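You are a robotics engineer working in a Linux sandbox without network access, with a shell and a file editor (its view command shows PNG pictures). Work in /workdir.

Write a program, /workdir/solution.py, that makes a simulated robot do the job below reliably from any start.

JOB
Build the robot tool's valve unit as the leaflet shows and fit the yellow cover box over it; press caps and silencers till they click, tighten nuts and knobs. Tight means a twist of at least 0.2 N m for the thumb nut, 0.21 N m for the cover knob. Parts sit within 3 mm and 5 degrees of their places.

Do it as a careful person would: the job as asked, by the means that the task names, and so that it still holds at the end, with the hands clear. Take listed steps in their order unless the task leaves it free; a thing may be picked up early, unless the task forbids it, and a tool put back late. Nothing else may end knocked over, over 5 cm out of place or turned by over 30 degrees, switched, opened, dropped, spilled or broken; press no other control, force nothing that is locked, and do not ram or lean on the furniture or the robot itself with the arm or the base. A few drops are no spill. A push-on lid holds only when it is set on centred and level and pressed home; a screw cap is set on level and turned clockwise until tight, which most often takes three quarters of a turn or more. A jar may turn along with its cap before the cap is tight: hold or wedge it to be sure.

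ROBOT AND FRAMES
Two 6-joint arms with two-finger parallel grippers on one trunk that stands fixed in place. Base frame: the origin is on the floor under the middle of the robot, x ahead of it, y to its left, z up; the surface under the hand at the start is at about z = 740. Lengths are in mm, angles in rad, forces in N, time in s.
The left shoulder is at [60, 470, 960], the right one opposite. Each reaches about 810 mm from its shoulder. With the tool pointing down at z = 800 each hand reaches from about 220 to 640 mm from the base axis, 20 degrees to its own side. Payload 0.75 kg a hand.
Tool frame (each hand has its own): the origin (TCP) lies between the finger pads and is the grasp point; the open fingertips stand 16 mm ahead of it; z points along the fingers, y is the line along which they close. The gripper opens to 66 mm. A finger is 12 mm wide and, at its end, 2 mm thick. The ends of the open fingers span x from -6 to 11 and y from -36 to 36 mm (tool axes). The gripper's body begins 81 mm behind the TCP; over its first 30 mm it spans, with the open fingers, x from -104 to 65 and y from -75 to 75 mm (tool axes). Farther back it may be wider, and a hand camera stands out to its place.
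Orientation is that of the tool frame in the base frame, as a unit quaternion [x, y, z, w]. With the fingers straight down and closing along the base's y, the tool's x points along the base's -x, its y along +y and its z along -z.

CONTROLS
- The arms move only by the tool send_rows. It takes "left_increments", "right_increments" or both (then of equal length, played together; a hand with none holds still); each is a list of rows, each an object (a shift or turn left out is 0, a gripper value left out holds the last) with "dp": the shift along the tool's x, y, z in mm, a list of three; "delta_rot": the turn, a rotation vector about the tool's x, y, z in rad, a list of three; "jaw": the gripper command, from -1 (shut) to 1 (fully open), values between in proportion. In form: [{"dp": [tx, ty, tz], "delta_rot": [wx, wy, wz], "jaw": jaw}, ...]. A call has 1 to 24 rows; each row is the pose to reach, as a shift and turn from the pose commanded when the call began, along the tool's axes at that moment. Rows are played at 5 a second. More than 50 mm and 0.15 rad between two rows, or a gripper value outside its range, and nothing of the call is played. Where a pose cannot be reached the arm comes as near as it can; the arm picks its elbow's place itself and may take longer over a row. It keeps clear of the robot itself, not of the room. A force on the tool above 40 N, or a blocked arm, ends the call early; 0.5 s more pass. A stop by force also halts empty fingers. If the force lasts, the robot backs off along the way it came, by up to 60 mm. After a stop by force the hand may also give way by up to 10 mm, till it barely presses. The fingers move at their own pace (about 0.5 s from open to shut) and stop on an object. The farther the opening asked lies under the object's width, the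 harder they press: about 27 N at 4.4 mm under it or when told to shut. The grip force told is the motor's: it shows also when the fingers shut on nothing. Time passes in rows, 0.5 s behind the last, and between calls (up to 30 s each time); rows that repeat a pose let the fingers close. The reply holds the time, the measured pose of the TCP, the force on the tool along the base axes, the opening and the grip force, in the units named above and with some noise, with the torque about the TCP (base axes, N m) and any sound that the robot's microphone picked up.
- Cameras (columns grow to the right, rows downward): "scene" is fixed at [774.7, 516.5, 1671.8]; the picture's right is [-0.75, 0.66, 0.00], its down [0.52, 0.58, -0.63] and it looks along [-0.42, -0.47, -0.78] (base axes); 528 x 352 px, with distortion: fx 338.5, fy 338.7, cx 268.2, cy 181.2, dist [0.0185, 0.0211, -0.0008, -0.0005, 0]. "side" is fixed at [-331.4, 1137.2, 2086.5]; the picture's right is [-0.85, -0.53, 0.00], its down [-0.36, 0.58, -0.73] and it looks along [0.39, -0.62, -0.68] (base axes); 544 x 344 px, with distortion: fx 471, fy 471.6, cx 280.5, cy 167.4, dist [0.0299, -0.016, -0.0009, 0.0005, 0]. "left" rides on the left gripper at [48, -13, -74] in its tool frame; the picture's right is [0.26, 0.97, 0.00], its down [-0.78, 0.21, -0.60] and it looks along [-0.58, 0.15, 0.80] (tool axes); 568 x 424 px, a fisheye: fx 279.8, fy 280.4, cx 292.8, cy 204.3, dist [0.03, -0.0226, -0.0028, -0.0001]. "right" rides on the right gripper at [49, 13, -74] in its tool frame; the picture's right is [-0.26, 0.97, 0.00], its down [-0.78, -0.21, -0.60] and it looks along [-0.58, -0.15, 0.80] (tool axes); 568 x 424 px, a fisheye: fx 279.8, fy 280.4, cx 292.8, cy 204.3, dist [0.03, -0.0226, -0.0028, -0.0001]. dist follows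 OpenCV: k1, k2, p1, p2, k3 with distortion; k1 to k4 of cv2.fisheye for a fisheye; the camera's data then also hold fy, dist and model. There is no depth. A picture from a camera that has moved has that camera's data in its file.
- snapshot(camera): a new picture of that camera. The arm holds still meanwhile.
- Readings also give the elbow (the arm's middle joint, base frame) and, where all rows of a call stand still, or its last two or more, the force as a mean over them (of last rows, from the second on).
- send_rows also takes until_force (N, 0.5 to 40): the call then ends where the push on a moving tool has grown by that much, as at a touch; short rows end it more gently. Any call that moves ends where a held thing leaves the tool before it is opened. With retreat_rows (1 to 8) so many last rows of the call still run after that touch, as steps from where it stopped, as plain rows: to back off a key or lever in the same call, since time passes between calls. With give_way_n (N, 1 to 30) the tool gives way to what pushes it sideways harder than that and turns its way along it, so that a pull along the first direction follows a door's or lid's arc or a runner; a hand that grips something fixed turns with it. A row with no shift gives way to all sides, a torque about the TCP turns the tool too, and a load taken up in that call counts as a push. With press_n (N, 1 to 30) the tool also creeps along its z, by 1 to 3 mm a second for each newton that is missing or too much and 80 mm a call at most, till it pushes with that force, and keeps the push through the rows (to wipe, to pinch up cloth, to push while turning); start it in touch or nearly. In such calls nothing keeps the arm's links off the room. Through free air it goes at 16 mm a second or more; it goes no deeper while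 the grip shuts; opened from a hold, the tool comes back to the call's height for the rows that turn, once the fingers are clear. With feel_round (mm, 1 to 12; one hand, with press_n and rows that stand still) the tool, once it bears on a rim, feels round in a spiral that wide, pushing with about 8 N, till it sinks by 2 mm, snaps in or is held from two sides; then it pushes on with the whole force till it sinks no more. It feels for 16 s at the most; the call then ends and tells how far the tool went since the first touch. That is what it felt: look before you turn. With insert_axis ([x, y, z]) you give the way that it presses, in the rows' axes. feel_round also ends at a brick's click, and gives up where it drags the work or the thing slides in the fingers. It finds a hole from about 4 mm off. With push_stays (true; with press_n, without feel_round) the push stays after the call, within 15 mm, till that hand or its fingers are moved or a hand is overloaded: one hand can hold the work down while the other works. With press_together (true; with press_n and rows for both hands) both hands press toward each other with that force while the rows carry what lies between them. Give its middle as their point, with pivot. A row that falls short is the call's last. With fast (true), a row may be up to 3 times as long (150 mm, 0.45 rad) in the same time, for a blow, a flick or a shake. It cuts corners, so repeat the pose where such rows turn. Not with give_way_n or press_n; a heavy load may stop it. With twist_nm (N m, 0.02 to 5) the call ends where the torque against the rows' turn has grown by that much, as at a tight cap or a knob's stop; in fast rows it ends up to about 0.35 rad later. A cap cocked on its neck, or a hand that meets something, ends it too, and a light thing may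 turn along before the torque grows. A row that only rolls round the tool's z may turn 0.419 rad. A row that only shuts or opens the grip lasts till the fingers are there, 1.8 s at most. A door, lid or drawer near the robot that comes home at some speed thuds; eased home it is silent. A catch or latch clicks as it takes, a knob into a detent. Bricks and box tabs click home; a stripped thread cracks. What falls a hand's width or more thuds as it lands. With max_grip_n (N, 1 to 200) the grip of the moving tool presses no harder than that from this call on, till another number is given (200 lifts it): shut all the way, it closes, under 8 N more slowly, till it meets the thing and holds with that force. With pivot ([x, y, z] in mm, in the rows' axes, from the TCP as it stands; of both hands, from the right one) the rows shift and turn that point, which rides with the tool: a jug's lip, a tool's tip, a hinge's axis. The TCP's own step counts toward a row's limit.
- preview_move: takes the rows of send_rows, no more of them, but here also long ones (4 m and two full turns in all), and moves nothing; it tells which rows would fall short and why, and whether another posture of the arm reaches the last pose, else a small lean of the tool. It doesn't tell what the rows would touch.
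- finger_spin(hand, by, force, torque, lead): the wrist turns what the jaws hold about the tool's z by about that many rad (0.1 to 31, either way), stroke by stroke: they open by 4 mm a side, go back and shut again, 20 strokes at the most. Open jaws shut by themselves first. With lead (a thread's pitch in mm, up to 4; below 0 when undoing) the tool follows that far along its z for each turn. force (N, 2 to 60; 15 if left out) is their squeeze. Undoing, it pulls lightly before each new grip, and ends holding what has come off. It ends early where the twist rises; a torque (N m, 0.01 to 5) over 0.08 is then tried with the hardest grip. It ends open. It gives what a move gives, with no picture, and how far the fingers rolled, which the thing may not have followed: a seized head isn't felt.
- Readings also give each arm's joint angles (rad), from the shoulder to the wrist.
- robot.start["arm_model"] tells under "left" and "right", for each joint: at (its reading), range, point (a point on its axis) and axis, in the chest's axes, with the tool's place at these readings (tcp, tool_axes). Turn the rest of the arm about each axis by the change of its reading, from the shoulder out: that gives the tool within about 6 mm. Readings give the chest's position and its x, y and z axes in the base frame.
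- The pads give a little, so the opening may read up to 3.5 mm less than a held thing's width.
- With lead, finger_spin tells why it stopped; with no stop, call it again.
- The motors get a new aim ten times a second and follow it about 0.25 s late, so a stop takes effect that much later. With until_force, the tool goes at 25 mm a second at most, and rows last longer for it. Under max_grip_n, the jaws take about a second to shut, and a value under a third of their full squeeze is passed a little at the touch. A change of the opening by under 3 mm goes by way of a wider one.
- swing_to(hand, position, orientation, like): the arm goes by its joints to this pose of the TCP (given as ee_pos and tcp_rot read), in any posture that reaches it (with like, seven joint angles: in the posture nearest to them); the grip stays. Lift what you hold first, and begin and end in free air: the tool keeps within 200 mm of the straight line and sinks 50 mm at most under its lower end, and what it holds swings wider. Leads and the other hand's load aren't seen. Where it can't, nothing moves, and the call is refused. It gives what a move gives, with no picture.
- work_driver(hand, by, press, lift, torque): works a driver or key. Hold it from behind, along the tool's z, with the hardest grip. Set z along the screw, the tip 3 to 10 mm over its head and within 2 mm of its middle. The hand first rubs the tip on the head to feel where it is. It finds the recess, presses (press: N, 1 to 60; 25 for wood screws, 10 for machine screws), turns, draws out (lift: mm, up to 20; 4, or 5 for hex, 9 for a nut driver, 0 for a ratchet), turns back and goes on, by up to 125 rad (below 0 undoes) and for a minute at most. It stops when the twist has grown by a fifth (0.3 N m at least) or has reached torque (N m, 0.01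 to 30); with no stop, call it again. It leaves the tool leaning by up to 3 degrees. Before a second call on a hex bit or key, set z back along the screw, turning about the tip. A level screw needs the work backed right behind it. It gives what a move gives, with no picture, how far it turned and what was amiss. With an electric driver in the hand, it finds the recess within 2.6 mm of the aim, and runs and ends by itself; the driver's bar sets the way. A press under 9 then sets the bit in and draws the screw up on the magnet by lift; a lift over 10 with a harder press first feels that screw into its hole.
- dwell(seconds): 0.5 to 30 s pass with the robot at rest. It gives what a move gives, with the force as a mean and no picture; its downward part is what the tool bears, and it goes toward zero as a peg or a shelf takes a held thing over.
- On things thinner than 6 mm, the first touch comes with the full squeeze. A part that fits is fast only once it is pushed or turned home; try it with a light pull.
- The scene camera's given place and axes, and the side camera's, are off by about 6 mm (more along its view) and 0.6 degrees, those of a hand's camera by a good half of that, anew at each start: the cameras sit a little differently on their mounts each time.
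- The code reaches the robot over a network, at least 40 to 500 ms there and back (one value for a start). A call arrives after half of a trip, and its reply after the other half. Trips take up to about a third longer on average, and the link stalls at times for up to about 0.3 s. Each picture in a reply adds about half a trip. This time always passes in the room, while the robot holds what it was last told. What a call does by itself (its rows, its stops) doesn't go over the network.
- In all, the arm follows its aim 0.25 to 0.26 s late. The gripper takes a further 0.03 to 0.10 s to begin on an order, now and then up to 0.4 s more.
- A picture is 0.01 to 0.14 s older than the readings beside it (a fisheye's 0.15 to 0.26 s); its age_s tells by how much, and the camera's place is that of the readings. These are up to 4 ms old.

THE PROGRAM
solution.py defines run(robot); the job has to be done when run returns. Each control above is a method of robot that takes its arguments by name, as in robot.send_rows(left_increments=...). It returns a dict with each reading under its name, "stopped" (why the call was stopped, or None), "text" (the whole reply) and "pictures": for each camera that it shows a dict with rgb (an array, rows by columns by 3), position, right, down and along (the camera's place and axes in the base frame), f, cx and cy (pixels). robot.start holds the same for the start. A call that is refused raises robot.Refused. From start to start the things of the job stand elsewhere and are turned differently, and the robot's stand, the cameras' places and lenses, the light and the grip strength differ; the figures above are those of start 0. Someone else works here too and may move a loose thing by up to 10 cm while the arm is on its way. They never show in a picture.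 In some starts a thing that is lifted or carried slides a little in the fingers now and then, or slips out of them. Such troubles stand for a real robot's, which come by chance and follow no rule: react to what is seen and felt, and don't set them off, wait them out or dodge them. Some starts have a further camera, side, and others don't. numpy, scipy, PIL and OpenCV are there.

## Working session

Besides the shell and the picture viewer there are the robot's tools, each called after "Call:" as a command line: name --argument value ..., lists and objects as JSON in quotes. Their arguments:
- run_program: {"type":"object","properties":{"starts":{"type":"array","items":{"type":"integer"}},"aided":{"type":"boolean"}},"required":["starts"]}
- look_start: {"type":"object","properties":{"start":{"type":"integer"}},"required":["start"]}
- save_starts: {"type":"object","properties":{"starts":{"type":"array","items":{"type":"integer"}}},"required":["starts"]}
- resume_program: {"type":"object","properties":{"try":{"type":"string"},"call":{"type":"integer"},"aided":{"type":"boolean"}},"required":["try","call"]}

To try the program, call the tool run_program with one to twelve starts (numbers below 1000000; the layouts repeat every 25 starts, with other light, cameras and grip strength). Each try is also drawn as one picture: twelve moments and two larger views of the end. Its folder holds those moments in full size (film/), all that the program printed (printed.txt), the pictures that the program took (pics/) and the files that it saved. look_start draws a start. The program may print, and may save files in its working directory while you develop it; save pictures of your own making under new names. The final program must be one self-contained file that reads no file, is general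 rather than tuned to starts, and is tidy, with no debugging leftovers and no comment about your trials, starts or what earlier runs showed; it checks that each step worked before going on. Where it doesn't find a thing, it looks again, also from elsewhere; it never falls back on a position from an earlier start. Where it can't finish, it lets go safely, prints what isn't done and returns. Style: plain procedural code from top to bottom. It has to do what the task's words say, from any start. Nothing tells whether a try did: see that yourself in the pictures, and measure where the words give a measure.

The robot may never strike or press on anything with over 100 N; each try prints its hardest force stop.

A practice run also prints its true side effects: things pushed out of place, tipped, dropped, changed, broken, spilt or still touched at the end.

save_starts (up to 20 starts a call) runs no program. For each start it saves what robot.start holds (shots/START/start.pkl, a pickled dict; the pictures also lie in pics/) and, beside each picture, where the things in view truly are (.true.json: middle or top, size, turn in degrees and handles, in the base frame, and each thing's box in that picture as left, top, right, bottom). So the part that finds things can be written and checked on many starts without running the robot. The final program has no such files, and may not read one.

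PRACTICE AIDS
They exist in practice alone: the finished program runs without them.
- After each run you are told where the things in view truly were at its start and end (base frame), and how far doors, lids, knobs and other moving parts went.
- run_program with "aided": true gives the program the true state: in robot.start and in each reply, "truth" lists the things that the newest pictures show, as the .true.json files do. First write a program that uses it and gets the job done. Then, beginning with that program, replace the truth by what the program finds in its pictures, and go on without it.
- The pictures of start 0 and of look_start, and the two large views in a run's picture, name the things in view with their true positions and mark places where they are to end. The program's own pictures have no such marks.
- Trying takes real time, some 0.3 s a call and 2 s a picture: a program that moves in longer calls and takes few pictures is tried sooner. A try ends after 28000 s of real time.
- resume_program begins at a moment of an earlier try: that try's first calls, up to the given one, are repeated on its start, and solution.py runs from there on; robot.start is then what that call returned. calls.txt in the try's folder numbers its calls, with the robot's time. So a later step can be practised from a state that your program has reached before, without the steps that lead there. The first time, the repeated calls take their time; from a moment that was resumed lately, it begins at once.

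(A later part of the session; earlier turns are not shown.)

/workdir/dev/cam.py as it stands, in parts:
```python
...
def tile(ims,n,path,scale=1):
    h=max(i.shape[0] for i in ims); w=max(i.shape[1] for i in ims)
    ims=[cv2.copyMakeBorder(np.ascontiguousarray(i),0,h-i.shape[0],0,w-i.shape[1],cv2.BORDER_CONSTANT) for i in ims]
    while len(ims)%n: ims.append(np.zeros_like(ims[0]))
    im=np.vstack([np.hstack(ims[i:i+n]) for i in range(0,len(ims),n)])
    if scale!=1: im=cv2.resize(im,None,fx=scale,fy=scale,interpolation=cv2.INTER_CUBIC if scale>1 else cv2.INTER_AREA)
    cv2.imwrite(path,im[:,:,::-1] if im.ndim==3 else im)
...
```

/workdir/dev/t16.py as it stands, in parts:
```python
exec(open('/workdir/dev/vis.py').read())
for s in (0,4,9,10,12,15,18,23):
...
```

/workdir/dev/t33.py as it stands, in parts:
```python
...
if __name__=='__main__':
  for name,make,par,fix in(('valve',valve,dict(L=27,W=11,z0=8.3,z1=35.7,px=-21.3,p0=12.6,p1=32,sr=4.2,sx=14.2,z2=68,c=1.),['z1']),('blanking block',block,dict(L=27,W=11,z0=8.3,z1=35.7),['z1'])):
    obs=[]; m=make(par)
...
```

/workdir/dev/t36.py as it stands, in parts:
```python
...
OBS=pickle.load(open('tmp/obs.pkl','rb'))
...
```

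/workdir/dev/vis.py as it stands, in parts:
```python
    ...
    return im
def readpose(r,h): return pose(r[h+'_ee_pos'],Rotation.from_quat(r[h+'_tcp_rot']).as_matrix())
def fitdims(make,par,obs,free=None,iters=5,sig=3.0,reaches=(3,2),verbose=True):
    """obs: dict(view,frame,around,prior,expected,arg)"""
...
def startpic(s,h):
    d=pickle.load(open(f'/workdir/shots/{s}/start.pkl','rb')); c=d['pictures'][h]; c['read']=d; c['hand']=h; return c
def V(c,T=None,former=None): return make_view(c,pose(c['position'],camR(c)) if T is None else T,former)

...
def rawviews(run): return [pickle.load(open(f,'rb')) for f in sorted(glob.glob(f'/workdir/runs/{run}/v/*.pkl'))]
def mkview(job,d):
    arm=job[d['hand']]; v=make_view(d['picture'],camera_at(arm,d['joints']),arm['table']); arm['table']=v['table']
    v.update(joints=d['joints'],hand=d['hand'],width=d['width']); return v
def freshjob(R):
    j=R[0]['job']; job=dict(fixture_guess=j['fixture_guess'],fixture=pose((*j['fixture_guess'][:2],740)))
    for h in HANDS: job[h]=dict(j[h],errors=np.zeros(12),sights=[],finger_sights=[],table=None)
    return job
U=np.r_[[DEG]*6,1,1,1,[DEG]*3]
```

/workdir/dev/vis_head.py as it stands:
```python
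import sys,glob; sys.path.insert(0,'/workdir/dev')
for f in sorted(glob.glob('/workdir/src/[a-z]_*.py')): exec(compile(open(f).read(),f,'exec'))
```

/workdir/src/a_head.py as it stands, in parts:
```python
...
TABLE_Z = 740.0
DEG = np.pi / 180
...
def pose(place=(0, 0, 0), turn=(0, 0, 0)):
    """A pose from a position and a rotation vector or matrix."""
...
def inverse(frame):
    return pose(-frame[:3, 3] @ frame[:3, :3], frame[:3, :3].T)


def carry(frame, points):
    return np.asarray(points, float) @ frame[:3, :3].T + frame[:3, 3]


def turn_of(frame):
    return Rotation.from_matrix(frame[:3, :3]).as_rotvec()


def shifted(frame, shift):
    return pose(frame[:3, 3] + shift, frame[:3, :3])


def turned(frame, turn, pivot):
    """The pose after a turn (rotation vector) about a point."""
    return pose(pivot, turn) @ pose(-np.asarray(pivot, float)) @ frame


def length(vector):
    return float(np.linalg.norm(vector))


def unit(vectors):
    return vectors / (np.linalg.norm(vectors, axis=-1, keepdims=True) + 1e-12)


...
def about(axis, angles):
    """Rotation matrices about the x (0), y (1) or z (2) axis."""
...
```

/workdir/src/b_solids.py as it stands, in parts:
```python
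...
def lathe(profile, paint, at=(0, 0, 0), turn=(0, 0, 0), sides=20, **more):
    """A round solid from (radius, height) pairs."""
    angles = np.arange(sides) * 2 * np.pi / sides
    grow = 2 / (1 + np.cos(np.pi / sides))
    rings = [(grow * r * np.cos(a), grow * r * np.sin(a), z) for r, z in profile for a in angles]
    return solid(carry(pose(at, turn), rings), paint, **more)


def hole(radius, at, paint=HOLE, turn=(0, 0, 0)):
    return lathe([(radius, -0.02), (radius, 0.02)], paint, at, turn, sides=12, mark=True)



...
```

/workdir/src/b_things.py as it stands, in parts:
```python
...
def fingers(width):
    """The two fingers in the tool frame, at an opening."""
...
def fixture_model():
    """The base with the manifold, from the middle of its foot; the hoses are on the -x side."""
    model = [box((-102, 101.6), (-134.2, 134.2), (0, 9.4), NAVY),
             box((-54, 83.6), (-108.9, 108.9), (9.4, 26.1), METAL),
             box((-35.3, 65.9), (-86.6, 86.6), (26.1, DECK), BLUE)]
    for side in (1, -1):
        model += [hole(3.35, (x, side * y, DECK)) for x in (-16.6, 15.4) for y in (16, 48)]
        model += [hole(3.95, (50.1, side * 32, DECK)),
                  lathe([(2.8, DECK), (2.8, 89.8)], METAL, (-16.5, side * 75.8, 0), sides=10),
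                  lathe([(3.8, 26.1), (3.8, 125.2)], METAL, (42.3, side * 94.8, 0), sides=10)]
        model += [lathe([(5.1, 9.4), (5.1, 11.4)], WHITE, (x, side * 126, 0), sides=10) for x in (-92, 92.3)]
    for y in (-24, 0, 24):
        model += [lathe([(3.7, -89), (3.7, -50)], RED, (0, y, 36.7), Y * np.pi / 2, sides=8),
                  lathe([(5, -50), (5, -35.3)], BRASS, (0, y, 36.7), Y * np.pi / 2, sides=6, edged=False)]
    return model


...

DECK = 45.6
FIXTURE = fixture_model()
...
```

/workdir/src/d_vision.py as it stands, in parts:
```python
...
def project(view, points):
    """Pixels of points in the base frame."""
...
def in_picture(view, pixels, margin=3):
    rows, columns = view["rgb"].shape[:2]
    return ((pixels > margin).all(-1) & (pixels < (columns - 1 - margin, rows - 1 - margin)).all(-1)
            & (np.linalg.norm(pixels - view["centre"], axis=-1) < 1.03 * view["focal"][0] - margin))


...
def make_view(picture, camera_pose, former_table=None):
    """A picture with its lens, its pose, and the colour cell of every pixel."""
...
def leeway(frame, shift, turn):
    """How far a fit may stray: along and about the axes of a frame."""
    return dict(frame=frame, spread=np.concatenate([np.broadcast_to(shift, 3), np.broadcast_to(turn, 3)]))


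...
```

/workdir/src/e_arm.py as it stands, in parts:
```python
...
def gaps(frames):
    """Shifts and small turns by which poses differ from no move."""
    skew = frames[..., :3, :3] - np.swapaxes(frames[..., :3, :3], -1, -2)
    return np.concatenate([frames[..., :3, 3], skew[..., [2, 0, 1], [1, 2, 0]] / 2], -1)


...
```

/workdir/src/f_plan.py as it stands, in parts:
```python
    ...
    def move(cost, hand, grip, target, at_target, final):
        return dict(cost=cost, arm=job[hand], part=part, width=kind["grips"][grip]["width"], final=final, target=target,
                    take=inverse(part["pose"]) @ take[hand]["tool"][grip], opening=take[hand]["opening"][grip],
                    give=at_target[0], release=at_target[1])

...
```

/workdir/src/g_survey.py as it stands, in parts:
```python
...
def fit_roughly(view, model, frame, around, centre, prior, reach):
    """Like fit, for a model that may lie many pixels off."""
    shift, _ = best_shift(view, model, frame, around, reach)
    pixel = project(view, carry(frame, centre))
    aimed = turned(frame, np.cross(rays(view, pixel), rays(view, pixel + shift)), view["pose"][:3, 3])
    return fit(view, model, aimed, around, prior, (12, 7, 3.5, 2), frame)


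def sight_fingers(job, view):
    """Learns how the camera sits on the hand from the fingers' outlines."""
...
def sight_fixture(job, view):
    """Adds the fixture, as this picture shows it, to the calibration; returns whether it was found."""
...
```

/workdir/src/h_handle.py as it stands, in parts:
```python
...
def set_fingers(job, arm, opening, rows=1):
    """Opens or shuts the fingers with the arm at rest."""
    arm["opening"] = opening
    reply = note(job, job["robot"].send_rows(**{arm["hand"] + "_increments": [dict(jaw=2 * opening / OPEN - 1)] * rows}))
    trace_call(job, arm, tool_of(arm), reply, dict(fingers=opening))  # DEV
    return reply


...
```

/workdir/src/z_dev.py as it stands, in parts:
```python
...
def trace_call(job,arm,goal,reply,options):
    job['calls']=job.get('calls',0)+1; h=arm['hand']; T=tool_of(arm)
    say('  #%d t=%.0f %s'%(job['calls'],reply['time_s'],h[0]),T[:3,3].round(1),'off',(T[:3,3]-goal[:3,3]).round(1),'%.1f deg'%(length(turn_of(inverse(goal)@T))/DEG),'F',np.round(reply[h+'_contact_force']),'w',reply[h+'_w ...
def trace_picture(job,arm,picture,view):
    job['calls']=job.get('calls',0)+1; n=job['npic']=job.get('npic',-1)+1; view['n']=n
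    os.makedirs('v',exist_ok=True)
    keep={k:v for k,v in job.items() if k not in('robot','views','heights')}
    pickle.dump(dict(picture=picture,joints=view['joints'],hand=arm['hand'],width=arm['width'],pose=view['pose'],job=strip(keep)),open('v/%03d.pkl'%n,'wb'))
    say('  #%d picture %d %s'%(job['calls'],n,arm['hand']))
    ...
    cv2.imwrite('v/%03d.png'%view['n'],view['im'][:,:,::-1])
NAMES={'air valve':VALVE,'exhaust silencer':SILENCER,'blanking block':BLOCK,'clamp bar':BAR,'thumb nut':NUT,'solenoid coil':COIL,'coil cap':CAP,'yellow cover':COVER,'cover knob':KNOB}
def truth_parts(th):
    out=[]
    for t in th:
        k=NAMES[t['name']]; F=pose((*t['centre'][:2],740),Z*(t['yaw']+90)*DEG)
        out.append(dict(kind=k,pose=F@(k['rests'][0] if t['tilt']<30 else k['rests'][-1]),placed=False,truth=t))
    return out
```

```bash
cd /workdir && cat > dev/t38.py <<'E'
exec(open('/workdir/dev/t36.py').read().split("def study")[0])
def chain(hand,q,g):
    # g: 6 joints x (3 shift,3 turn)
    n=len(q); T=np.tile(pose(SHOULDER[hand]),(n,1,1)); offs=[(0,0,0),(0,0,0),UPPER_ARM,(0,0,FOREARM/2),(0,0,FOREARM/2),(0,0,HAND_LENGTH/2)]
    for j,ax in enumerate((2,1,1,2,1,2)):
        R=np.tile(np.eye(4),(n,1,1)); R[:,:3,:3]=about(ax,q[:,j]); T=T@pose(np.array(offs[j])+g[j,:3],g[j,3:])@R
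    return T@pose((0,0,HAND_LENGTH/2))
def study(run,hand,G,gain=0):
    D=OBS[run]; O=[o for o in D['obs'] if o['hand']==hand]; A=D['job'][hand]; q=np.array([o['joints'] for o in O])
    fi=[i for i,o in enumerate(O) if o['fix']]; seen=np.array([O[i]['fix']['seen'] for i in fi]); W=np.array([O[i]['fix']['weight'] for i in fi])
    pi=np.array([i for i,o in enumerate(O) for p in o['pts']],int); P=np.array([p[0] for o in O for p in o['pts']]).reshape(-1,3); Dr=np.array([p[1] for o in O for p in o['pts']]).reshape(-1,3)
    F0=np.round((D['fixture'][:2,3]-(33,0))/50)*50+(33,0); use=G>0
    sp=np.r_[CALIBRATION_SPREAD,.5,.5,.02*DEG,[gain+1e-9]*(6 if gain else 0),G[use]]
    def res(x,parts=False):
        x=x*sp; J=q+x[:6]+(x[15:21]*(q-(0,0,1.3,0,1.3,0)) if gain else 0); g=np.zeros((6,6)); g[use]=x[len(x)-use.sum():]
        M=A['mount']@pose(x[6:9],x[9:12]); C=chain(hand,J,g)@M
        fx=pose((*(F0+x[12:14]),740),Z*x[14])@FIXTURE_CENTRE
        off=gaps(inverse(fx)@C[fi]@seen); a=np.einsum('ni,nij->nj',off,W)
        w=np.einsum('nij,nj->ni',C[pi,:3,:3],Dr); v=P-C[pi,:3,3]; b=v-w*(v*w).sum(1)[:,None]
        f=[gaps(inverse(s['centre'])@M@s['seen'])@s['weight'] for s in A['finger_sights']]
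        if parts: return off,b,a
        return np.r_[a.ravel()*.6,b.ravel()/1.0,np.ravel(f),x/sp]
    r=least_squares(res,np.zeros(len(sp)),loss='soft_l1',f_scale=2)
    off,b,a=res(r.x,True)
    return r.cost+.5*np.linalg.slogdet(r.jac.T@r.jac)[1],np.sqrt((off**2).mean(0))/[1,1,1,DEG,DEG,DEG],np.sqrt((b**2).sum(1).mean()),r.x*sp,r.cost
if __name__=='__main__':
  runs=[(r,h) for r in OBS for h in HANDS if (h=='left' or r[0]=='8') and (r,h)!=('8_18','right')]
  def G(**k):
    g=np.zeros((6,6))
    if 'b' in k: g[0,:3]=k['b']
    if 'bt' in k: g[0,3:5]=k['bt']*DEG
    if 'l' in k: g[2,2]=g[3,2]=k['l']
    if 'al' in k: g[1:,:3]=k['al']
    if 'at' in k: g[1:,3:]=k['at']*DEG
    return g
  for k in[{},dict(b=3),dict(bt=.3),dict(l=3),dict(al=1.5),dict(at=.3),dict(b=3,bt=.3),dict(b=3,l=2),dict(b=2,al=1),dict(b=2,al=1,bt=.2,at=.2),dict(b=2,al=1,bt=.2,at=.2,gain=.002)]:
    out=[study(r,h,G(**k),k.get('gain',0)) for r,h in runs]; x=np.array([o[3][15:] for o in out])
    print(k,'evid %.1f cost %.1f'%(np.mean([o[0] for o in out]),np.mean([o[4] for o in out])),np.mean([o[1] for o in out],0),'pts %.2f'%np.mean([o[2] for o in out]),*(('mean',x.mean(0),'sd',x.std(0)) if x.shape[1]<7 else ()),flush=True)
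E
time python dev/t38.py
```

```text
{} evid 141.3 cost 99.6 [0.81 1.14 1.56 0.25 0.34 0.13] pts 1.61 mean [] sd []
{'b': 3} evid 110.2 cost 63.0 [0.71 0.84 1.41 0.21 0.3  0.12] pts 1.11 mean [-0.37 -0.63 -1.36] sd [4.12 1.85 1.2 ]
{'bt': 0.3} evid 127.2 cost 82.9 [0.72 0.97 1.51 0.24 0.37 0.15] pts 1.37 mean [-0. -0.] sd [0.   0.01]
{'l': 3} evid 133.4 cost 87.6 [0.81 1.08 1.47 0.22 0.29 0.14] pts 1.48 mean [-0.4  -0.45] sd [1.56 1.44]
{'al': 1.5} evid 127.9 cost 76.5 [0.71 0.98 1.35 0.21 0.26 0.12] pts 1.35
{'at': 0.3} evid 134.2 cost 83.7 [0.75 0.99 1.55 0.22 0.28 0.14] pts 1.39
{'b': 3, 'bt': 0.3} evid 105.2 cost 55.9 [0.68 0.81 1.26 0.23 0.23 0.12] pts 1.03 mean [-0.9  -1.02 -1.58  0.   -0.  ] sd [3.98 1.99 1.04 0.   0.01]
{'b': 3, 'l': 2} evid 110.2 cost 60.1 [0.65 0.77 1.3  0.21 0.28 0.12] pts 1.11 mean [ 0.07 -0.36 -1.36 -0.44 -0.78] sd [4.14 1.91 1.31 0.67 0.66]
{'b': 2, 'al': 1} evid 110.2 cost 58.3 [0.66 0.74 1.32 0.2  0.26 0.11] pts 1.08
{'b': 2, 'al': 1, 'bt': 0.2, 'at': 0.2} evid 109.2 cost 50.9 [0.59 0.71 1.18 0.21 0.21 0.11] pts 0.97
{'b': 2, 'al': 1, 'bt': 0.2, 'at': 0.2, 'gain': 0.002} evid 110.5 cost 49.4 [0.57 0.71 1.16 0.21 0.2  0.11] pts 0.96
real	1m11.056s
user	1m38.444s
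sys	0m0.338s
```

```bash
cd /workdir && cp -r src src_v1 && cat > src/e_arm.py <<'E'


# ------------------------------------------------------------------ the arms' geometry and its calibration

HANDS = ("left", "right")
SHOULDER = dict(left=np.array([60.0, 470, 960]), right=np.array([60.0, -470, 960]))
UPPER_ARM, FOREARM, HAND_LENGTH = np.array([60.0, 0, 300]), 300.0, 199.7
JOINT_LOW = np.array([-2.6, -1.2, 0.36, -1.5, 0.12, -2.95])
JOINT_HIGH = np.array([2.6, 1.2217, 3.0, 1.5, 2.17, 2.95])

# What an arm's readings may be off by: six joints, the camera's shift and turn, the shoulder's shift and lean.
ERROR_SPREAD = np.array([1.0 * DEG] * 3 + [2.5 * DEG] * 3 + [2.0, 2.0, 3.0] + [0.35 * DEG] * 3 + [3, 3, 1.2] + [0.3 * DEG] * 2)


def tool_at(hand, joints):
    """The tool's pose as the robot reads it at these joint angles."""
    upper = about(2, joints[..., 0]) @ about(1, joints[..., 1])
    fore = upper @ about(1, joints[..., 2])
    frames = np.zeros(joints.shape[:-1] + (4, 4))
    frames[..., :3, :3] = fore @ about(2, joints[..., 3]) @ about(1, joints[..., 4]) @ about(2, joints[..., 5])
    frames[..., :3, 3] = SHOULDER[hand] + upper @ UPPER_ARM + FOREARM * fore[..., 2] + HAND_LENGTH * frames[..., :3, 2]
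    frames[..., 3, 3] = 1
    return frames


def joints_at(hand, frames):
    """The joint angles for tool poses as read; too far away, the elbow comes out straight."""
    wrist = frames[..., :3, 3] - HAND_LENGTH * frames[..., :3, 2] - SHOULDER[hand]
    upper, crook = length(UPPER_ARM), np.arctan2(UPPER_ARM[0], UPPER_ARM[2])
    bend = np.arccos(np.clip(((wrist ** 2).sum(-1) - upper ** 2 - FOREARM ** 2) / (2 * upper * FOREARM), -1, 1))
    swing = np.arctan2(wrist[..., 1], wrist[..., 0])
    lean = (np.arctan2(np.hypot(wrist[..., 0], wrist[..., 1]), wrist[..., 2])
            - np.arctan2(FOREARM * np.sin(bend), upper + FOREARM * np.cos(bend)))
    rest = np.swapaxes(about(2, swing) @ about(1, lean + bend), -1, -2) @ frames[..., :3, :3]
    return np.stack([swing, lean - crook, bend + crook, np.arctan2(rest[..., 1, 2], rest[..., 0, 2]),
                     np.arccos(np.clip(rest[..., 2, 2], -1, 1)), np.arctan2(rest[..., 2, 1], -rest[..., 2, 0])], -1)


def stand_of(arm):
    shoulder, errors = SHOULDER[arm["hand"]], arm["errors"]
    return pose(shoulder + errors[12:15], (errors[15], errors[16], 0)) @ pose(-shoulder)


def mount_of(arm):
    return arm["mount"] @ pose(arm["errors"][6:9], arm["errors"][9:12])


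def tool_of(arm, joints=None):
    """Where the tool truly is, now or at these joint readings."""
    return stand_of(arm) @ tool_at(arm["hand"], (arm["joints"] if joints is None else joints) + arm["errors"][:6])


def joints_for(arm, frames):
    """The joint readings at which the tool truly has these poses."""
    return joints_at(arm["hand"], inverse(stand_of(arm)) @ np.asarray(frames)) - arm["errors"][:6]


def slack(arm, frames):
    """By how many rad tool poses keep off the nearest joint limit; below zero they are out of reach."""
    joints = joints_for(arm, frames)
    straightest = JOINT_LOW[2] - min(arm["errors"][2], 0)
    return np.minimum(np.minimum(joints - JOINT_LOW, JOINT_HIGH - joints).min(-1), joints[..., 2] - straightest)


def sighting(found, view, centre, floor):
    """What a fit says of the camera's pose, with its weight; centre is where the fit's leeway was set."""
    blur = np.diag(np.repeat(floor, 3) ** 2)
    return dict(joints=view["joints"], seen=inverse(view["pose"]) @ found["pose"] @ centre, centre=centre,
                weight=np.linalg.cholesky(np.linalg.inv(found["doubt"] + blur)))


def misfits(arm, place):
    """For each of an arm's sightings, how badly it agrees with the arm's errors and this place of the fixture."""
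    mount = mount_of(arm)
    rows = [gaps(inverse(sight["centre"]) @ mount @ sight["seen"]) @ sight["weight"] for sight in arm["finger_sights"]]
    if arm["sights"]:
        joints, seen, weight = (np.array([sight[key] for sight in arm["sights"]]) for key in ("joints", "seen", "weight"))
        fixture = pose((place[0], place[1], TABLE_Z), Z * place[2]) @ arm["sights"][0]["centre"]
        rows += list(np.einsum("ni,nij->nj", gaps(inverse(fixture) @ tool_of(arm, joints) @ mount @ seen), weight))
    return np.reshape(rows, (-1, 6))


def calibrate(job):
    """Finds both arms' errors and the fixture's place from all sightings."""
    size = len(ERROR_SPREAD)
    spread = np.concatenate([ERROR_SPREAD, ERROR_SPREAD, (40, 40, 0.12 * DEG)])
    expected = np.concatenate([np.zeros(2 * size), job["fixture_guess"][:2], [0]])
    values = np.concatenate([job["left"]["errors"], job["right"]["errors"], job["fixture"][:2, 3], turn_of(job["fixture"])[2:]])
    for tolerance in (1e3, 20, 5, 5):
        normal, pull = np.diag(spread ** -2.0), (values - expected) / spread ** 2
        for first, hand in zip((0, size), HANDS):
            own = np.r_[first:first + size, 2 * size:2 * size + 3]
            tried = np.array([misfits(dict(job[hand], errors=each[:size]), each[size:])
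                              for each in np.vstack([values[own], values[own] + np.diag(spread[own] / 1000)])])
            weight = np.repeat(1 / (1 + (tried[0] ** 2).sum(1) / tolerance ** 2), 6)
            slope = (tried[1:] - tried[0]).reshape(size + 3, -1) * 1000 / spread[own, None]
            normal[np.ix_(own, own)] += (slope * weight) @ slope.T
            pull[own] += slope @ (weight * tried[0].ravel())
        values = values - np.linalg.solve(normal, pull)
    job["left"]["errors"], job["right"]["errors"] = values[:size], values[size:2 * size]
    job["fixture"] = pose((values[-3], values[-2], TABLE_Z), Z * values[-1])


# ------------------------------------------------------------------ moving

OPEN = 66.0


def read_pose(reply, hand):
    return pose(reply[hand + "_ee_pos"], Rotation.from_quat(reply[hand + "_tcp_rot"]).as_matrix())


def camera_pose(picture):
    axes = np.array([picture["right"], picture["down"], picture["along"]]).T
    return pose(picture["position"], Rotation.from_matrix(axes).as_matrix())


def new_arm(start, hand):
    read = read_pose(start, hand)
    return dict(hand=hand, joints=joints_at(hand, read), command=joints_at(hand, read), sag=np.zeros(6), unsure=1.0,
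                errors=np.zeros(len(ERROR_SPREAD)), mount=inverse(read) @ camera_pose(start["pictures"][hand]),
                sights=[], finger_sights=[], opening=OPEN, width=OPEN, held=None, table=None, parked=False)


def joint_play(joints):
    """How far the command has to lead each joint before its friction yields."""
    load = 0.55 * np.sin(joints[1] + 0.2) + 0.45 * np.sin(joints[1] + joints[2])
    return np.array([2.6, 3.5 + 11.5 * max(load, 0.2), 8.0, 3.3, 3.6, 3.2]) / 1000


def note(job, reply):
    for hand in HANDS:
        job[hand].update(joints=joints_at(hand, read_pose(reply, hand)), width=reply[hand + "_width"])
    return reply


def lose_track(arm, push=0.0):
    """Guesses the command anew after a call in which the robot changed it by itself, ending on a downward push."""
    pushed = joints_for(arm, shifted(tool_of(arm), -Z * (0.01 + 1.1 * push)))
    arm["command"] = pushed + arm["sag"] + (push > 0) * np.sign(pushed - arm["joints"]) * (0, 1, 1, 0, 0, 0) * joint_play(pushed)
    arm["unsure"] = 20.0


def play(job, arm, path, opening=None, learn=True, **options):
    """Sends the tool along true poses, leading each joint by its play so that it keeps to them.

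    How far the joints sag under the command is learnt from where they come to rest in free air.
    """
    hand, start = arm["hand"], arm["joints"]
    arm["opening"] = arm["opening"] if opening is None else opening
    goal, side, commands = start, np.zeros(6), [arm["command"]]
    for joints in joints_for(arm, path):
        side, goal = np.clip(side + (joints - goal) / 0.001, -1, 1), joints
        aim = goal + arm["sag"] + side * joint_play(goal)
        step = inverse(tool_at(hand, commands[-1])) @ tool_at(hand, aim)
        count = int(max(length(step[:3, 3]) / 45, length(turn_of(step)) / 0.135)) + 1
        commands += list(np.linspace(commands[-1], aim, count + 1)[1:])
    for first in range(0, len(commands) - 1, 24):
        steps = inverse(tool_at(hand, commands[first])) @ tool_at(hand, np.array(commands[first + 1:first + 25]))
        rows = [dict(dp=step[:3, 3].tolist(), delta_rot=turn_of(step).tolist(), jaw=2 * arm["opening"] / OPEN - 1) for step in steps]
        reply = note(job, job["robot"].send_rows(**{hand + "_increments": rows}, **options))
        trace_call(job, arm, path[-1], reply, options, len(rows))  # DEV
        if reply["stopped"]:
            lose_track(arm)
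            return reply
    arm["command"] = commands[-1]
    arm["unsure"] += 0.12 + (length(goal - start) / 0.2) ** 2
    if learn:
        arm["unsure"] /= 1 + arm["unsure"]
        arm["sag"] = arm["sag"] + arm["unsure"] * np.clip(goal - arm["joints"], -0.06, 0.06) * (abs(side) > 0.9)
    return reply


def between(arm, start, goal, pace=32.0):
    """Poses on the way to a goal, with all joints turning evenly."""
    ends = joints_for(arm, [start, goal])
    fine = tool_of(arm, np.linspace(*ends, 21))
    steps = gaps(np.linalg.inv(fine[:-1]) @ fine[1:]).reshape(-1, 2, 3)
    count = int(20 * (np.linalg.norm(steps, axis=2) / (pace, 0.11)).max()) + 1
    return list(tool_of(arm, np.linspace(*ends, count + 1)[1:]))


def straight(start, goal, pace):
    """Poses on the straight line to a goal nearby."""
    shift, turn = goal[:3, 3] - start[:3, 3], turn_of(goal @ inverse(start))
    count = int(max(length(shift) / pace, length(turn) / 0.08)) + 1
    return [shifted(turned(start, share * turn, start[:3, 3]), share * shift) for share in np.arange(1, count + 1) / count]


def within_reach(arm, frame, margin=0.04):
    """The pose drawn in or pushed out as far as it takes to be reached."""
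    out = unit((frame[:3, 3] - SHOULDER[arm["hand"]]) * (1, 1, 0))
    shifts = sorted(range(-200, 120, 8), key=abs)
    frames = np.array([shifted(frame, out * shift) for shift in shifts])
    return frames[np.argmax(np.minimum(slack(arm, frames), margin))]


def look(job, arm):
    """A new picture of a hand's camera, placed by the calibration."""
    picture = job["robot"].snapshot(camera=arm["hand"])["pictures"][arm["hand"]]
    arm["joints"] = joints_at(arm["hand"], camera_pose(picture) @ inverse(arm["mount"]))
    view = make_view(picture, tool_of(arm) @ mount_of(arm), arm["table"])
    view.update(joints=arm["joints"], hand=arm["hand"], width=arm["width"])
    arm["table"] = view["table"]
    trace_picture(job, arm, picture, view)  # DEV
    return view


def own_fingers(job, view):
    return fingers(round(view["width"])), view["pose"] @ inverse(mount_of(job[view["hand"]]))
E
python - <<'E'
import re
p='/workdir/src/a_head.py'; s=open(p).read()
s=s.replace('''def length(vector):''','''def gaps(frames):
    """Shifts and small turns by which poses differ from no move."""
    skew = frames[..., :3, :3] - np.swapaxes(frames[..., :3, :3], -1, -2)
    return np.concatenate([frames[..., :3, 3], skew[..., [2, 0, 1], [1, 2, 0]] / 2], -1)


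def length(vector):''')
open(p,'w').write(s)
p='/workdir/dev/vis.py'; s=open(p).read()
s=s.replace("camera_at(arm,d['joints'])","tool_of(arm,d['joints'])@mount_of(arm)").replace("errors=np.zeros(12)","errors=np.zeros(17)").replace("U=np.r_[[DEG]*6,1,1,1,[DEG]*3]","U=np.r_[[DEG]*6,1,1,1,[DEG]*3,1,1,1,DEG,DEG]\nKINDS={k['name']:k for k in STEPS}")
open(p,'w').write(s)
E
cat dev/t18.py; cat dev/t17.py; cat dev/t16.py
```

```text
exec(open('/workdir/dev/vis.py').read())
from cam import ortho
ims=[]
for s in (0,4,9,10,12,15,18,23):
    job=pickle.load(open(f'tmp/job{s}.pkl','rb')); R=rawviews(f'008_start{s}')
    G=np.moveaxis(np.mgrid[900:100:-2,700:-700:-2,745:746],0,-1)[:,:,0].astype(float); acc=np.zeros(G.shape); W=np.zeros(G.shape[:2])+1e-9
    for h in HANDS:
      for d in [d for d in R if d['hand']==h][:12 if h=='left' else 10]:
        v=mkview(job,d); px=project(v,G); ok=in_picture(v,px)
        pp=np.mgrid[0:424:4,0:568:4].reshape(2,-1).T[:,::-1].astype(float); dep=trace(v,[own_fingers(job,v)],pp)[0].reshape(106,142)
        fm=cv2.erode(np.isinf(dep).astype(np.float32),np.ones((5,5)))
        ok=ok*cv2.remap(fm,(px/4).astype(np.float32),None,1)
        w=ok*((v['pose'][2,3]-745)/np.linalg.norm(G-v['pose'][:3,3],axis=2))**30
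        acc+=w[...,None]*cv2.remap(v['rgb']/v['table']*130,px.astype(np.float32),None,1); W+=w
    ims.append(np.clip(acc/W[...,None],0,255).astype(np.uint8))
tile(ims[:6],2,'tmp/a.png',1.2)
exec(open('/workdir/dev/vis.py').read())
ims=[]
for s,h,k in ((0,'left',2),(18,'right',2),(18,'right',5),(23,'left',0),(15,'left',0),(4,'right',2)):
    job=pickle.load(open(f'tmp/job{s}.pkl','rb')); d=[d for d in rawviews(f'008_start{s}') if d['hand']==h][k]; v=mkview(job,d)
    ims.append(draw(v,FIXTURE,job['fixture'],[own_fingers(job,v)],k=1))
for s in (0,):
    ims+=[d['picture']['rgb'] for d in rawviews(f'008_start{s}')[-3:]]
tile(ims,3,'tmp/a.png',1)
exec(open('/workdir/dev/vis.py').read())
for s in (0,4,9,10,12,15,18,23):
    R=rawviews(f'008_start{s}'); job=freshjob(R); VERB=0; bad=[]
    for h in HANDS:
        D=[d for d in R if d['hand']==h]
        for k,d in enumerate(D[:10]):
            v=mkview(job,d)
            if k in(0,1,9): sight_fingers(job,v)
            if k<6 and not sight_fixture(job,v): bad.append((h,k))
    calibrate(job); place=np.r_[job['fixture'][:2,3],turn_of(job['fixture'])[2]]
    print(s,place/[1,1,DEG],job['fixture_guess'],bad)
    for h in HANDS: print('   ',job[h]['errors']/U,np.linalg.norm(misfits(job[h],job[h]['errors'],place),axis=1).round(1))
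    pickle.dump(job,open(f'tmp/job{s}.pkl','wb'))
```

```bash
cd /workdir && python - <<'E'
p='/workdir/src/b_things.py'; s=open(p).read()
s=s.replace('''    model = [box((-102, 101.6), (-134.2, 134.2), (0, 9.4), NAVY),
             box((-54, 83.6), (-108.9, 108.9), (9.4, 26.1), METAL),
             box((-35.3, 65.9), (-86.6, 86.6), (26.1, DECK), BLUE)]''','''    model = [box((-102, 101.6), (-134.2, 134.2), (1, 11.6), NAVY),
             box((-54, 83.6), (-108.9, 108.9), (11.6, 28.3), METAL),
             box((-35.3, 65.9), (-86.6, 86.6), (28.3, DECK), BLUE)]''')
s=s.replace("(2.8, 89.8)","(2.8, 92)").replace("[(3.8, 26.1), (3.8, 125.2)]","[(3.8, 28.3), (3.8, 127.4)]").replace("[(5.1, 9.4), (5.1, 11.4)]","[(5.1, 11.6), (5.1, 13.6)]").replace("(0, y, 36.7)","(0, y, 38.9)").replace("DECK = 45.6","DECK = 47.8")
open(p,'w').write(s)
E
cat > dev/data.py <<'E'
exec(open('/workdir/dev/vis.py').read())
RUNS=[f'008_start{s}' for s in(0,4,9,10,12,15,18,23)]+[f'009_start{s}' for s in(0,5,20)]
def calibrated(run,redo=False,first=None):
    f=f'/workdir/tmp/cal_{run}.pkl'
    if os.path.exists(f) and not redo: return pickle.load(open(f,'rb'))
    R=rawviews(run); job=freshjob(R)
    for h in HANDS:
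        for k,d in enumerate([d for d in R if d['hand']==h][:first]):
            if d['job'][h].get('held'): continue
            v=mkview(job,d)
            if k in(0,1): sight_fingers(job,v)
            if k<6 or in_picture(v,project(v,job['fixture'][:3,3]),20): sight_fixture(job,v)
    for h in HANDS: job[h]['held']=None
    pickle.dump(job,open(f,'wb')); return job
def truth_of(run):
    f=f'/workdir/runs/{run}/truth.pkl'
    return pickle.load(open(f,'rb')) if os.path.exists(f) else [p['truth'] for p in rawviews(run)[-1]['job']['parts']]
if __name__=='__main__' and sys.argv[0].endswith('data.py'):
    for run in RUNS:
        job=calibrated(run,True); place=np.r_[job['fixture'][:2,3],turn_of(job['fixture'])[2]]
        print(run,place/[1,1,DEG])
        for h in HANDS: print('   ',job[h]['errors']/U,np.linalg.norm(misfits(job[h],place),axis=1).round(1))
E
time python dev/data.py
```

```text
008_start0 [383.39 -49.95   0.01]
    [-0.04  0.24 -0.38  0.22  0.42 -1.26 -0.65 -2.66  5.16  0.11 -0.    0.05  0.68 -1.02 -1.27 -0.07  0.  ] [1.7 1.6 2.3 2.9 2.2 2.9 2.4 1.6 1.6 3.1 1.6]
    [ 0.55  0.27 -0.21 -1.58 -0.08  0.78  0.08 -1.74  0.69 -0.1  -0.11  0.11 -0.71  0.86 -1.14 -0.16 -0.2 ] [1.8 1.8 2.  1.5 1.2 1.6 2.  2.5 1.6 1.3 2.2]
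008_start4 [439.78   1.03   0.08]
    [-0.37  0.22 -0.11  1.7  -0.74  4.88  3.35  0.65 -5.12 -0.38  0.11  0.17  2.84 -1.78 -0.26  0.03 -0.1 ] [1.3 1.2 2.2 2.  2.  2.5 1.  3.3 1.5 1.8 0.9 1.1]
    [ 0.3   0.17 -0.29 -1.07 -2.69 -0.35  1.53  0.6   7.17 -0.29  0.11 -0.03 -3.03  1.85 -0.89  0.16  0.1 ] [ 1.3  1.3  1.8  5.6 10.   2.8  3.2  3.5  1.7  2.1  2.8]
008_start9 [ 437.09 -100.69   -0.06]
    [-0.47  1.16 -0.73  1.28 -1.07  0.43 -1.76 -2.   -7.04 -0.53  0.33 -0.06 -1.64 -2.13 -1.04 -0.08 -0.61] [2.  2.  3.1 2.3 1.5 1.6 2.6 1.7 2.3 1.4]
    [ 1.48  0.28 -0.28 -4.34 -0.36  4.75  0.28 -3.45 -5.99 -0.27 -0.04  0.18  1.65  1.99 -1.18 -0.13 -0.05] [2.1 2.1 1.5 1.4 1.2 2.6 1.8 3.2 0.9 1.4 1.5]
008_start10 [430.1    0.53  -0.06]
    [-0.43  0.56  0.09  1.59 -0.29 -2.31  2.62  1.73  1.37 -0.21 -0.1   0.11 -2.32 -0.14  0.18 -0.21 -0.3 ] [ 1.3  1.2  2.1  1.7  1.5  2.7  2.9  3.7 10.9  1.1  1.6]
    [ 0.11  0.6  -0.   -0.22  1.2  -0.56 -0.84  1.11 -4.67 -0.41  0.07  0.1   2.36  0.03 -0.92  0.03 -0.59] [1.2 1.1 3.7 2.6 1.5 1.5 2.  4.5 1.1 2.4 1. ]
008_start12 [428.12 102.52   0.05]
    [-0.31  0.31 -0.31  0.96  2.   -0.06 -2.32  2.26  1.83  0.17 -0.02 -0.07  1.09  1.51  0.04 -0.11  0.09] [2.  2.  2.7 5.3 1.9 4.7 1.7 2.6 3.2 0.8 1.7 1.2]
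    [-1.16  0.42 -0.09  3.68  1.02  1.44  0.94  0.76 -4.59 -0.48  0.45  0.27 -1.1  -1.83 -0.13  0.16 -0.21] [ 1.7  1.5  2.1  3.2 12.   1.7  1.7  2.1  1.2]
008_start15 [433.84 -48.57   0.06]
    [-0.66  0.61 -0.15  2.85  1.02 -0.15 -2.59  0.17  0.77 -0.21 -0.18 -0.02  1.94 -0.72 -0.14  0.14 -0.43] [ 1.1  1.  16.1  1.   2.5  2.1  2.9  3.2  3.1  2.5  1.8  2.1  1.6  2.7]
    [-0.01  0.28 -0.07  0.55 -1.44 -4.47  4.71 -0.59 -2.84  0.08 -0.13  0.07 -1.99  0.83 -0.48  0.04 -0.13] [1.6 1.6 2.1 1.9 1.  1.8 0.6 2.5 1.2 1.8 0.9 2. ]
008_start18 [444.29 103.98   0.1 ]
    [-0.24  0.06 -0.32  1.16 -1.64 -2.86 -0.82 -0.06  8.26 -0.07  0.22 -0.09  3.21  1.39 -1.61  0.    0.05] [2.  1.9 1.4 1.2 0.8 1.3 1.4 2.4 2.  1.6 1.8 1.4]
    [-0.84  0.71 -1.09  2.8  -3.03  2.49 -2.41  1.74 -1.35  0.07 -0.06  0.18 -3.28 -1.15  0.89 -0.04 -0.11] [ 1.7  1.8  2.3  3.4  2.9  2.5 72.5  1.8]
008_start23 [433.57 -97.61   0.06]
    [ 0.08 -0.07 -0.09  0.07  0.28  0.19 -1.64 -4.23 -1.71 -0.37 -0.11 -0.1   1.68  1.75 -0.66 -0.25  0.24] [0.8 0.6 2.1 2.2 3.8 2.2 1.7 3.6 1.4 1.9 2.1 4.2 0.9]
    [-1.44  0.08  0.22  4.69 -1.19  0.17  1.6   2.    0.99 -0.29  0.35 -0.15 -1.67 -2.04  0.4   0.16 -0.12] [0.8 0.8 1.5 1.  1.4 1.8 1.9 2.6 1.4 1.6 2. ]
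009_start0 [383.72 -49.89   0.  ]
    [-0.05  0.21 -0.69  0.34  0.54 -1.28 -0.51 -2.34  4.78  0.11  0.02  0.05  0.44 -1.03 -1.38  0.1   0.19] [2.  2.  4.4 1.9 5.3 7.  2.4 1.6 4.  2.1 1.9 2.7 2.3]
    [ 0.56  0.12 -0.6  -1.74  0.14  0.43 -0.04 -2.14  0.53 -0.18 -0.16  0.11 -0.48  0.87 -0.79 -0.27  0.3 ] [ 1.4  1.5  3.1  5.1  3.1  6.2  3.3 11.2]
009_start5 [434.46  49.46   0.07]
    [-0.51  0.47 -0.78  2.46  1.64  2.09  0.5  -0.14 -0.31 -0.15  0.37  0.25  2.97 -2.61 -1.29 -0.09  0.09] [1.  1.  4.9 8.5 2.9 6.6 4.5 2.2 2.5 7.7 1.5 3.4]
    [ 0.65  0.15  0.22 -3.   -1.78 -4.87  1.28  2.06  0.66 -0.22  0.33 -0.22 -2.92  2.46 -0.34 -0.36 -0.35] [ 1.7  1.7 11.5  6.2 13.9  6.   2.1  6.5]
009_start20 [381.81   0.23  -0.  ]
    [ 1.42  0.91 -0.33 -4.16  0.78  0.21  0.66  2.4  -3.71 -0.04  0.26 -0.14  0.3   3.08 -0.67 -0.39 -0.62] [1.7 1.7 6.1 1.9 2.9 3.  8.6 3.6 2.6 5.7 1.8 2.6 6.  2.3 1.7]
    [-0.93  0.04 -0.18  2.87  0.6  -0.64 -0.06 -0.18 -0.97  0.03 -0.09  0.13 -0.3  -3.18 -0.07  0.01  0.02] [1.5 1.5 3.7 1.6 1.3 2.5 2.2 2.2]
real	0m53.992s
user	0m50.987s
sys	0m0.681s
```

```bash
cd /workdir && sed -i 's/\[3, 3, 1.2\] + \[0.3 \* DEG\] \* 2/[4.5, 2.5, 1.2] + [0.3 * DEG] * 2/' src/e_arm.py && cat > dev/t39.py <<'E'
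exec(open('/workdir/dev/data.py').read())
def patch(p):
    L,W=p['L'],p['W']
    return [box((-L,p['px']),(s*W-.04,s*W+.04),(p['p0'],p['p1']),BLACK,mark=True) for s in(1,-1)]+[box((-L-.04,-L+.04),(-W,W),(p['p0'],p['p1']),BLACK,mark=True)]
def valve(p,a=None):
    return [box((-p['L'],p['L']),(-p['W'],p['W']),(p['z0'],p['z1']),METAL),*patch(p),
      lathe([(p['sr'],p['z1']),(p['sr'],p['z2']-p['c']),(p['sr']-p['c'],p['z2'])],METAL,(p['sx'],0,0),sides=16),
      hole(p['br'],(-p['L']-.3,0,p['bz']),BLUE,Y*np.pi/2)]+[lathe([(2,0),(3,1.5),(3,p['z0'])],BRASS,(x,0,0),sides=10) for x in(-16,16)]
def block(p,a=None): return [box((-p['L'],p['L']),(-p['W'],p['W']),(p['z0'],p['z1']),GREEN)]+[lathe([(2,0),(3,1.5),(3,p['z0'])],BRASS,(x,0,0),sides=10) for x in(-16,16)]
def sil(p,a=None): return [lathe([(p['r0']-1.3,0),(p['r0'],2),(p['r0'],p['z0'])],BRASS,sides=12),lathe([(p['r1'],p['z0']),(p['r1'],p['z1'])],BRASS),lathe([(p['r2'],p['z1']),(p['r3'],p['z2']-1),(p['r3']-1,p['z2'])],ORANGE)]
def coil(p,a=None): return [lathe([(p['r'],0),(p['r'],p['h'])],BLACK,sides=24),lathe([(p['r']+.1,p['z0']),(p['r']+.1,p['z1'])],MIRROR,sides=24),hole(p['b'],(0,0,p['h']))]
def cap(p,a=None): return [lathe([(p['r'],0),(p['r'],p['h']-1.5),(p['r2'],p['h'])],RED)]
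def nut(p,a=None): return [lathe([(p['r'],p['z0']),(p['r'],p['h']-.8),(p['r']-.8,p['h'])],BRASS,sides=24),lathe([(6,0),(6,p['z0'])],BRASS,edged=False),hole(p['b'],(0,0,p['h']))]
def bar(p,a=None): return [box((-p['W'],p['W']),(-p['L'],p['L']),(p['z0'],p['h']),BLACK)]+[hole(p['b'],(0,s*p['y'],p['h'])) for s in(1,-1)]
def cover(p,a=None):
    m=[box((-p['X'],p['X']),(-p['Y'],p['Y']),(0,p['h']),YELLOW),box((-p['X']-.05,-p['X']+.05),(-p['cy'],p['cy']),(0,p['cz']),OTHER,mark=True),
       box((p['l0'],p['l1']),(-p['ly'],p['ly']),(p['h']-.02,p['h']+.02),BLACK,mark=True),lathe([(p['hr'],-p['hy']+8),(p['hr'],p['hy']-8)],BLACK,(p['hx'],0,p['hz']),X*np.pi/2,sides=10)]
    return m+[hole(p['b'],(p['bx'],s*p['by'],p['h'])) for s in(1,-1)]+[lathe([(p['hr'],p['h']),(p['hr'],p['hz']-8)],BLACK,(p['hx'],s*p['hy'],0),sides=10) for s in(1,-1)]
SPEC={'valve':(valve,dict(L=26.2,W=10.5,z0=8.8,z1=35.5,px=-20.8,p0=12.7,p1=31.8,sr=4.2,sx=13.3,z2=67.8,c=1.4,br=3.9,bz=22),280),
 'blanking block':(block,dict(L=26.2,W=10.5,z0=8.8,z1=35.5),320),
 'silencer':(sil,dict(r0=3.6,z0=10.3,r1=9,z1=14.6,r2=7.6,r3=6.9,z2=37),330),
 'coil':(coil,dict(r=12.7,h=24,z0=7.4,z1=16,b=4.6),260),'cap':(cap,dict(r=8.7,r2=6.4,h=12),260),
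 'thumb nut':(nut,dict(r=12.7,z0=4.5,h=15,b=3),290),'clamp bar':(bar,dict(W=8.8,L=86,h=8,z0=0,b=3.5,y=76),330),
 'cover':(cover,dict(X=74,Y=114.3,h=109.6,cy=40,cz=40,l0=-60.6,l1=-43,ly=41,hr=5.3,hy=50,hx=0,hz=144,b=4.9,bx=28,by=95),480)}
FIX={'valve':['z1'],'blanking block':['z1'],'silencer':['z2'],'coil':['h'],'cap':['h'],'thumb nut':['h'],'clamp bar':['h']}
def observations(name,m,maxd):
    obs=[]
    for run in RUNS:
        job=calibrated(run); P=truth_parts(truth_of(run))
        for n,d in enumerate(rawviews(run)):
            C=tool_of(job[d['hand']],d['joints'])@mount_of(job[d['hand']]); v=None
            if d['job'][d['hand']].get('held'): continue
            for i,p in enumerate(P):
                if p['kind']['name']!=name or p['truth']['tilt']>3 or length(p['pose'][:3,3]-C[:3,3])>maxd: continue
                if run[2]=='9' and 'parts' in d['job'] and 'in_hand' in d['job']['parts'][i]: continue
                v=v or mkview(job,d); fing=own_fingers(job,v); F=shifted(p['pose'],np.r_[job['fixture'][:2,3]-np.round((job['fixture'][:2,3]-(33,0))/50)*50-(33,0),0]); c=p['kind']['middle']
                if not in_picture(v,project(v,carry(F,c)),25): continue
                ar=[fing,(FIXTURE,job['fixture'])]; pr=leeway(F,(5,5,.8),np.array([.3,.3,2])*DEG); r=fit_roughly(v,m,F,ar,c,pr,15)
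                if r['share']>.5 and r['count']>20: obs.append(dict(view=v,frame=r['pose'],expected=F,prior=pr,around=ar))
    obs.sort(key=lambda o:length(o['frame'][:3,3]-o['view']['pose'][:3,3])); return obs[:40]
if __name__=='__main__':
  for name in sys.argv[1:]:
    make,par,maxd=SPEC[name]; obs=observations(name,make(par),maxd); print(name,len(obs))
    par=fitdims(make,par,obs,free=[k for k in par if k not in FIX.get(name,())],iters=7,verbose=False)
    e=np.array([o['frame'][:3,3]-o['expected'][:3,3] for o in obs]); print('  share',np.mean([o['r']['share'] for o in obs]).round(2),'off',e.mean(0),e.std(0),flush=True)
E
(python dev/t39.py valve 'blanking block' silencer coil > tmp/o1.txt 2>&1 &) ; python dev/t39.py cap 'thumb nut' 'clamp bar' cover; sleep 20; cat tmp/o1.txt
```

```text
cap 27
{'r': 8.54, 'r2': 6.41, 'h': 12}
sd {'r': 0.05, 'r2': 0.91}
  share 0.87 off [ 0.12 -0.6   0.01] [0.44 0.66 0.03]
thumb nut 16
{'r': 12.73, 'z0': 4.66, 'h': 15, 'b': 2.8}
sd {'r': 0.09, 'z0': 0.34, 'b': 0.2}
  share 0.8 off [ 0.12  0.27 -0.  ] [0.75 0.6  0.04]
clamp bar 27
{'W': 8.85, 'L': 85.53, 'h': 8, 'z0': 1.23, 'b': 3.54, 'y': 75.76}
sd {'W': 0.03, 'L': 0.2, 'z0': 0.15, 'b': 0.09, 'y': 0.22}
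  share 0.89 off [ 0.26 -0.11 -0.03] [0.92 0.84 0.14]
cover 39
{'X': 73.18, 'Y': 113.3, 'h': 108.54, 'cy': 40.7, 'cz': 39.52, 'l0': -60.4, 'l1': -42.94, 'ly': 39.81, 'hr': 5.46, 'hy': 49.58, 'hx': -0.19, 'hz': 143.11, 'b': 5.09, 'bx': 29.63, 'by': 94.44}
sd {'X': 0.08, 'Y': 0.11, 'h': 0.12, 'cy': 0.23, 'cz': 0.17, 'l0': 0.17, 'l1': 0.14, 'ly': 0.29, 'hr': 0.05, 'hy': 0.16, 'hx': 0.11, 'hz': 0.15, 'b': 0.2, 'bx': 0.28, 'by': 0.3}
  share 0.82 off [ 0.24  1.08 -0.06] [1.92 1.54 0.47]
valve 33
{'L': 26.38, 'W': 10.57, 'z0': 8.88, 'z1': 35.5, 'px': -20.88, 'p0': 12.58, 'p1': 31.74, 'sr': 4.31, 'sx': 13.22, 'z2': 68.17, 'c': 1.42, 'br': 4.01, 'bz': 21.89}
sd {'L': 0.05, 'W': 0.03, 'z0': 0.12, 'px': 0.1, 'p0': 0.21, 'p1': 0.17, 'sr': 0.04, 'sx': 0.07, 'z2': 0.68, 'c': 0.76, 'br': 0.19, 'bz': 0.27}
  share 0.88 off [-0.6  -0.02 -0.  ] [1.26 0.77 0.25]
blanking block 22
{'L': 26.61, 'W': 10.78, 'z0': 8.7, 'z1': 35.5}
sd {'L': 0.06, 'W': 0.04, 'z0': 0.17}
  share 0.93 off [ 0.03  0.2  -0.01] [0.73 0.67 0.24]
silencer 14
{'r0': 3.35, 'z0': 10.58, 'r1': 8.84, 'z1': 15.32, 'r2': 7.68, 'r3': 6.88, 'z2': 37}
sd {'r0': 0.24, 'z0': 0.36, 'r1': 0.12, 'z1': 0.4, 'r2': 0.16, 'r3': 0.1}
  share 0.9 off [-0.16 -0.42 -0.01] [0.71 0.73 0.06]
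coil 33
{'r': 12.79, 'h': 24, 'z0': 7.35, 'z1': 15.92, 'b': 4.65}
sd {'r': 0.03, 'z0': 0.11, 'z1': 0.1, 'b': 0.05}
  share 0.96 off [-0.01 -0.21 -0.03] [0.69 0.75 0.15]
```

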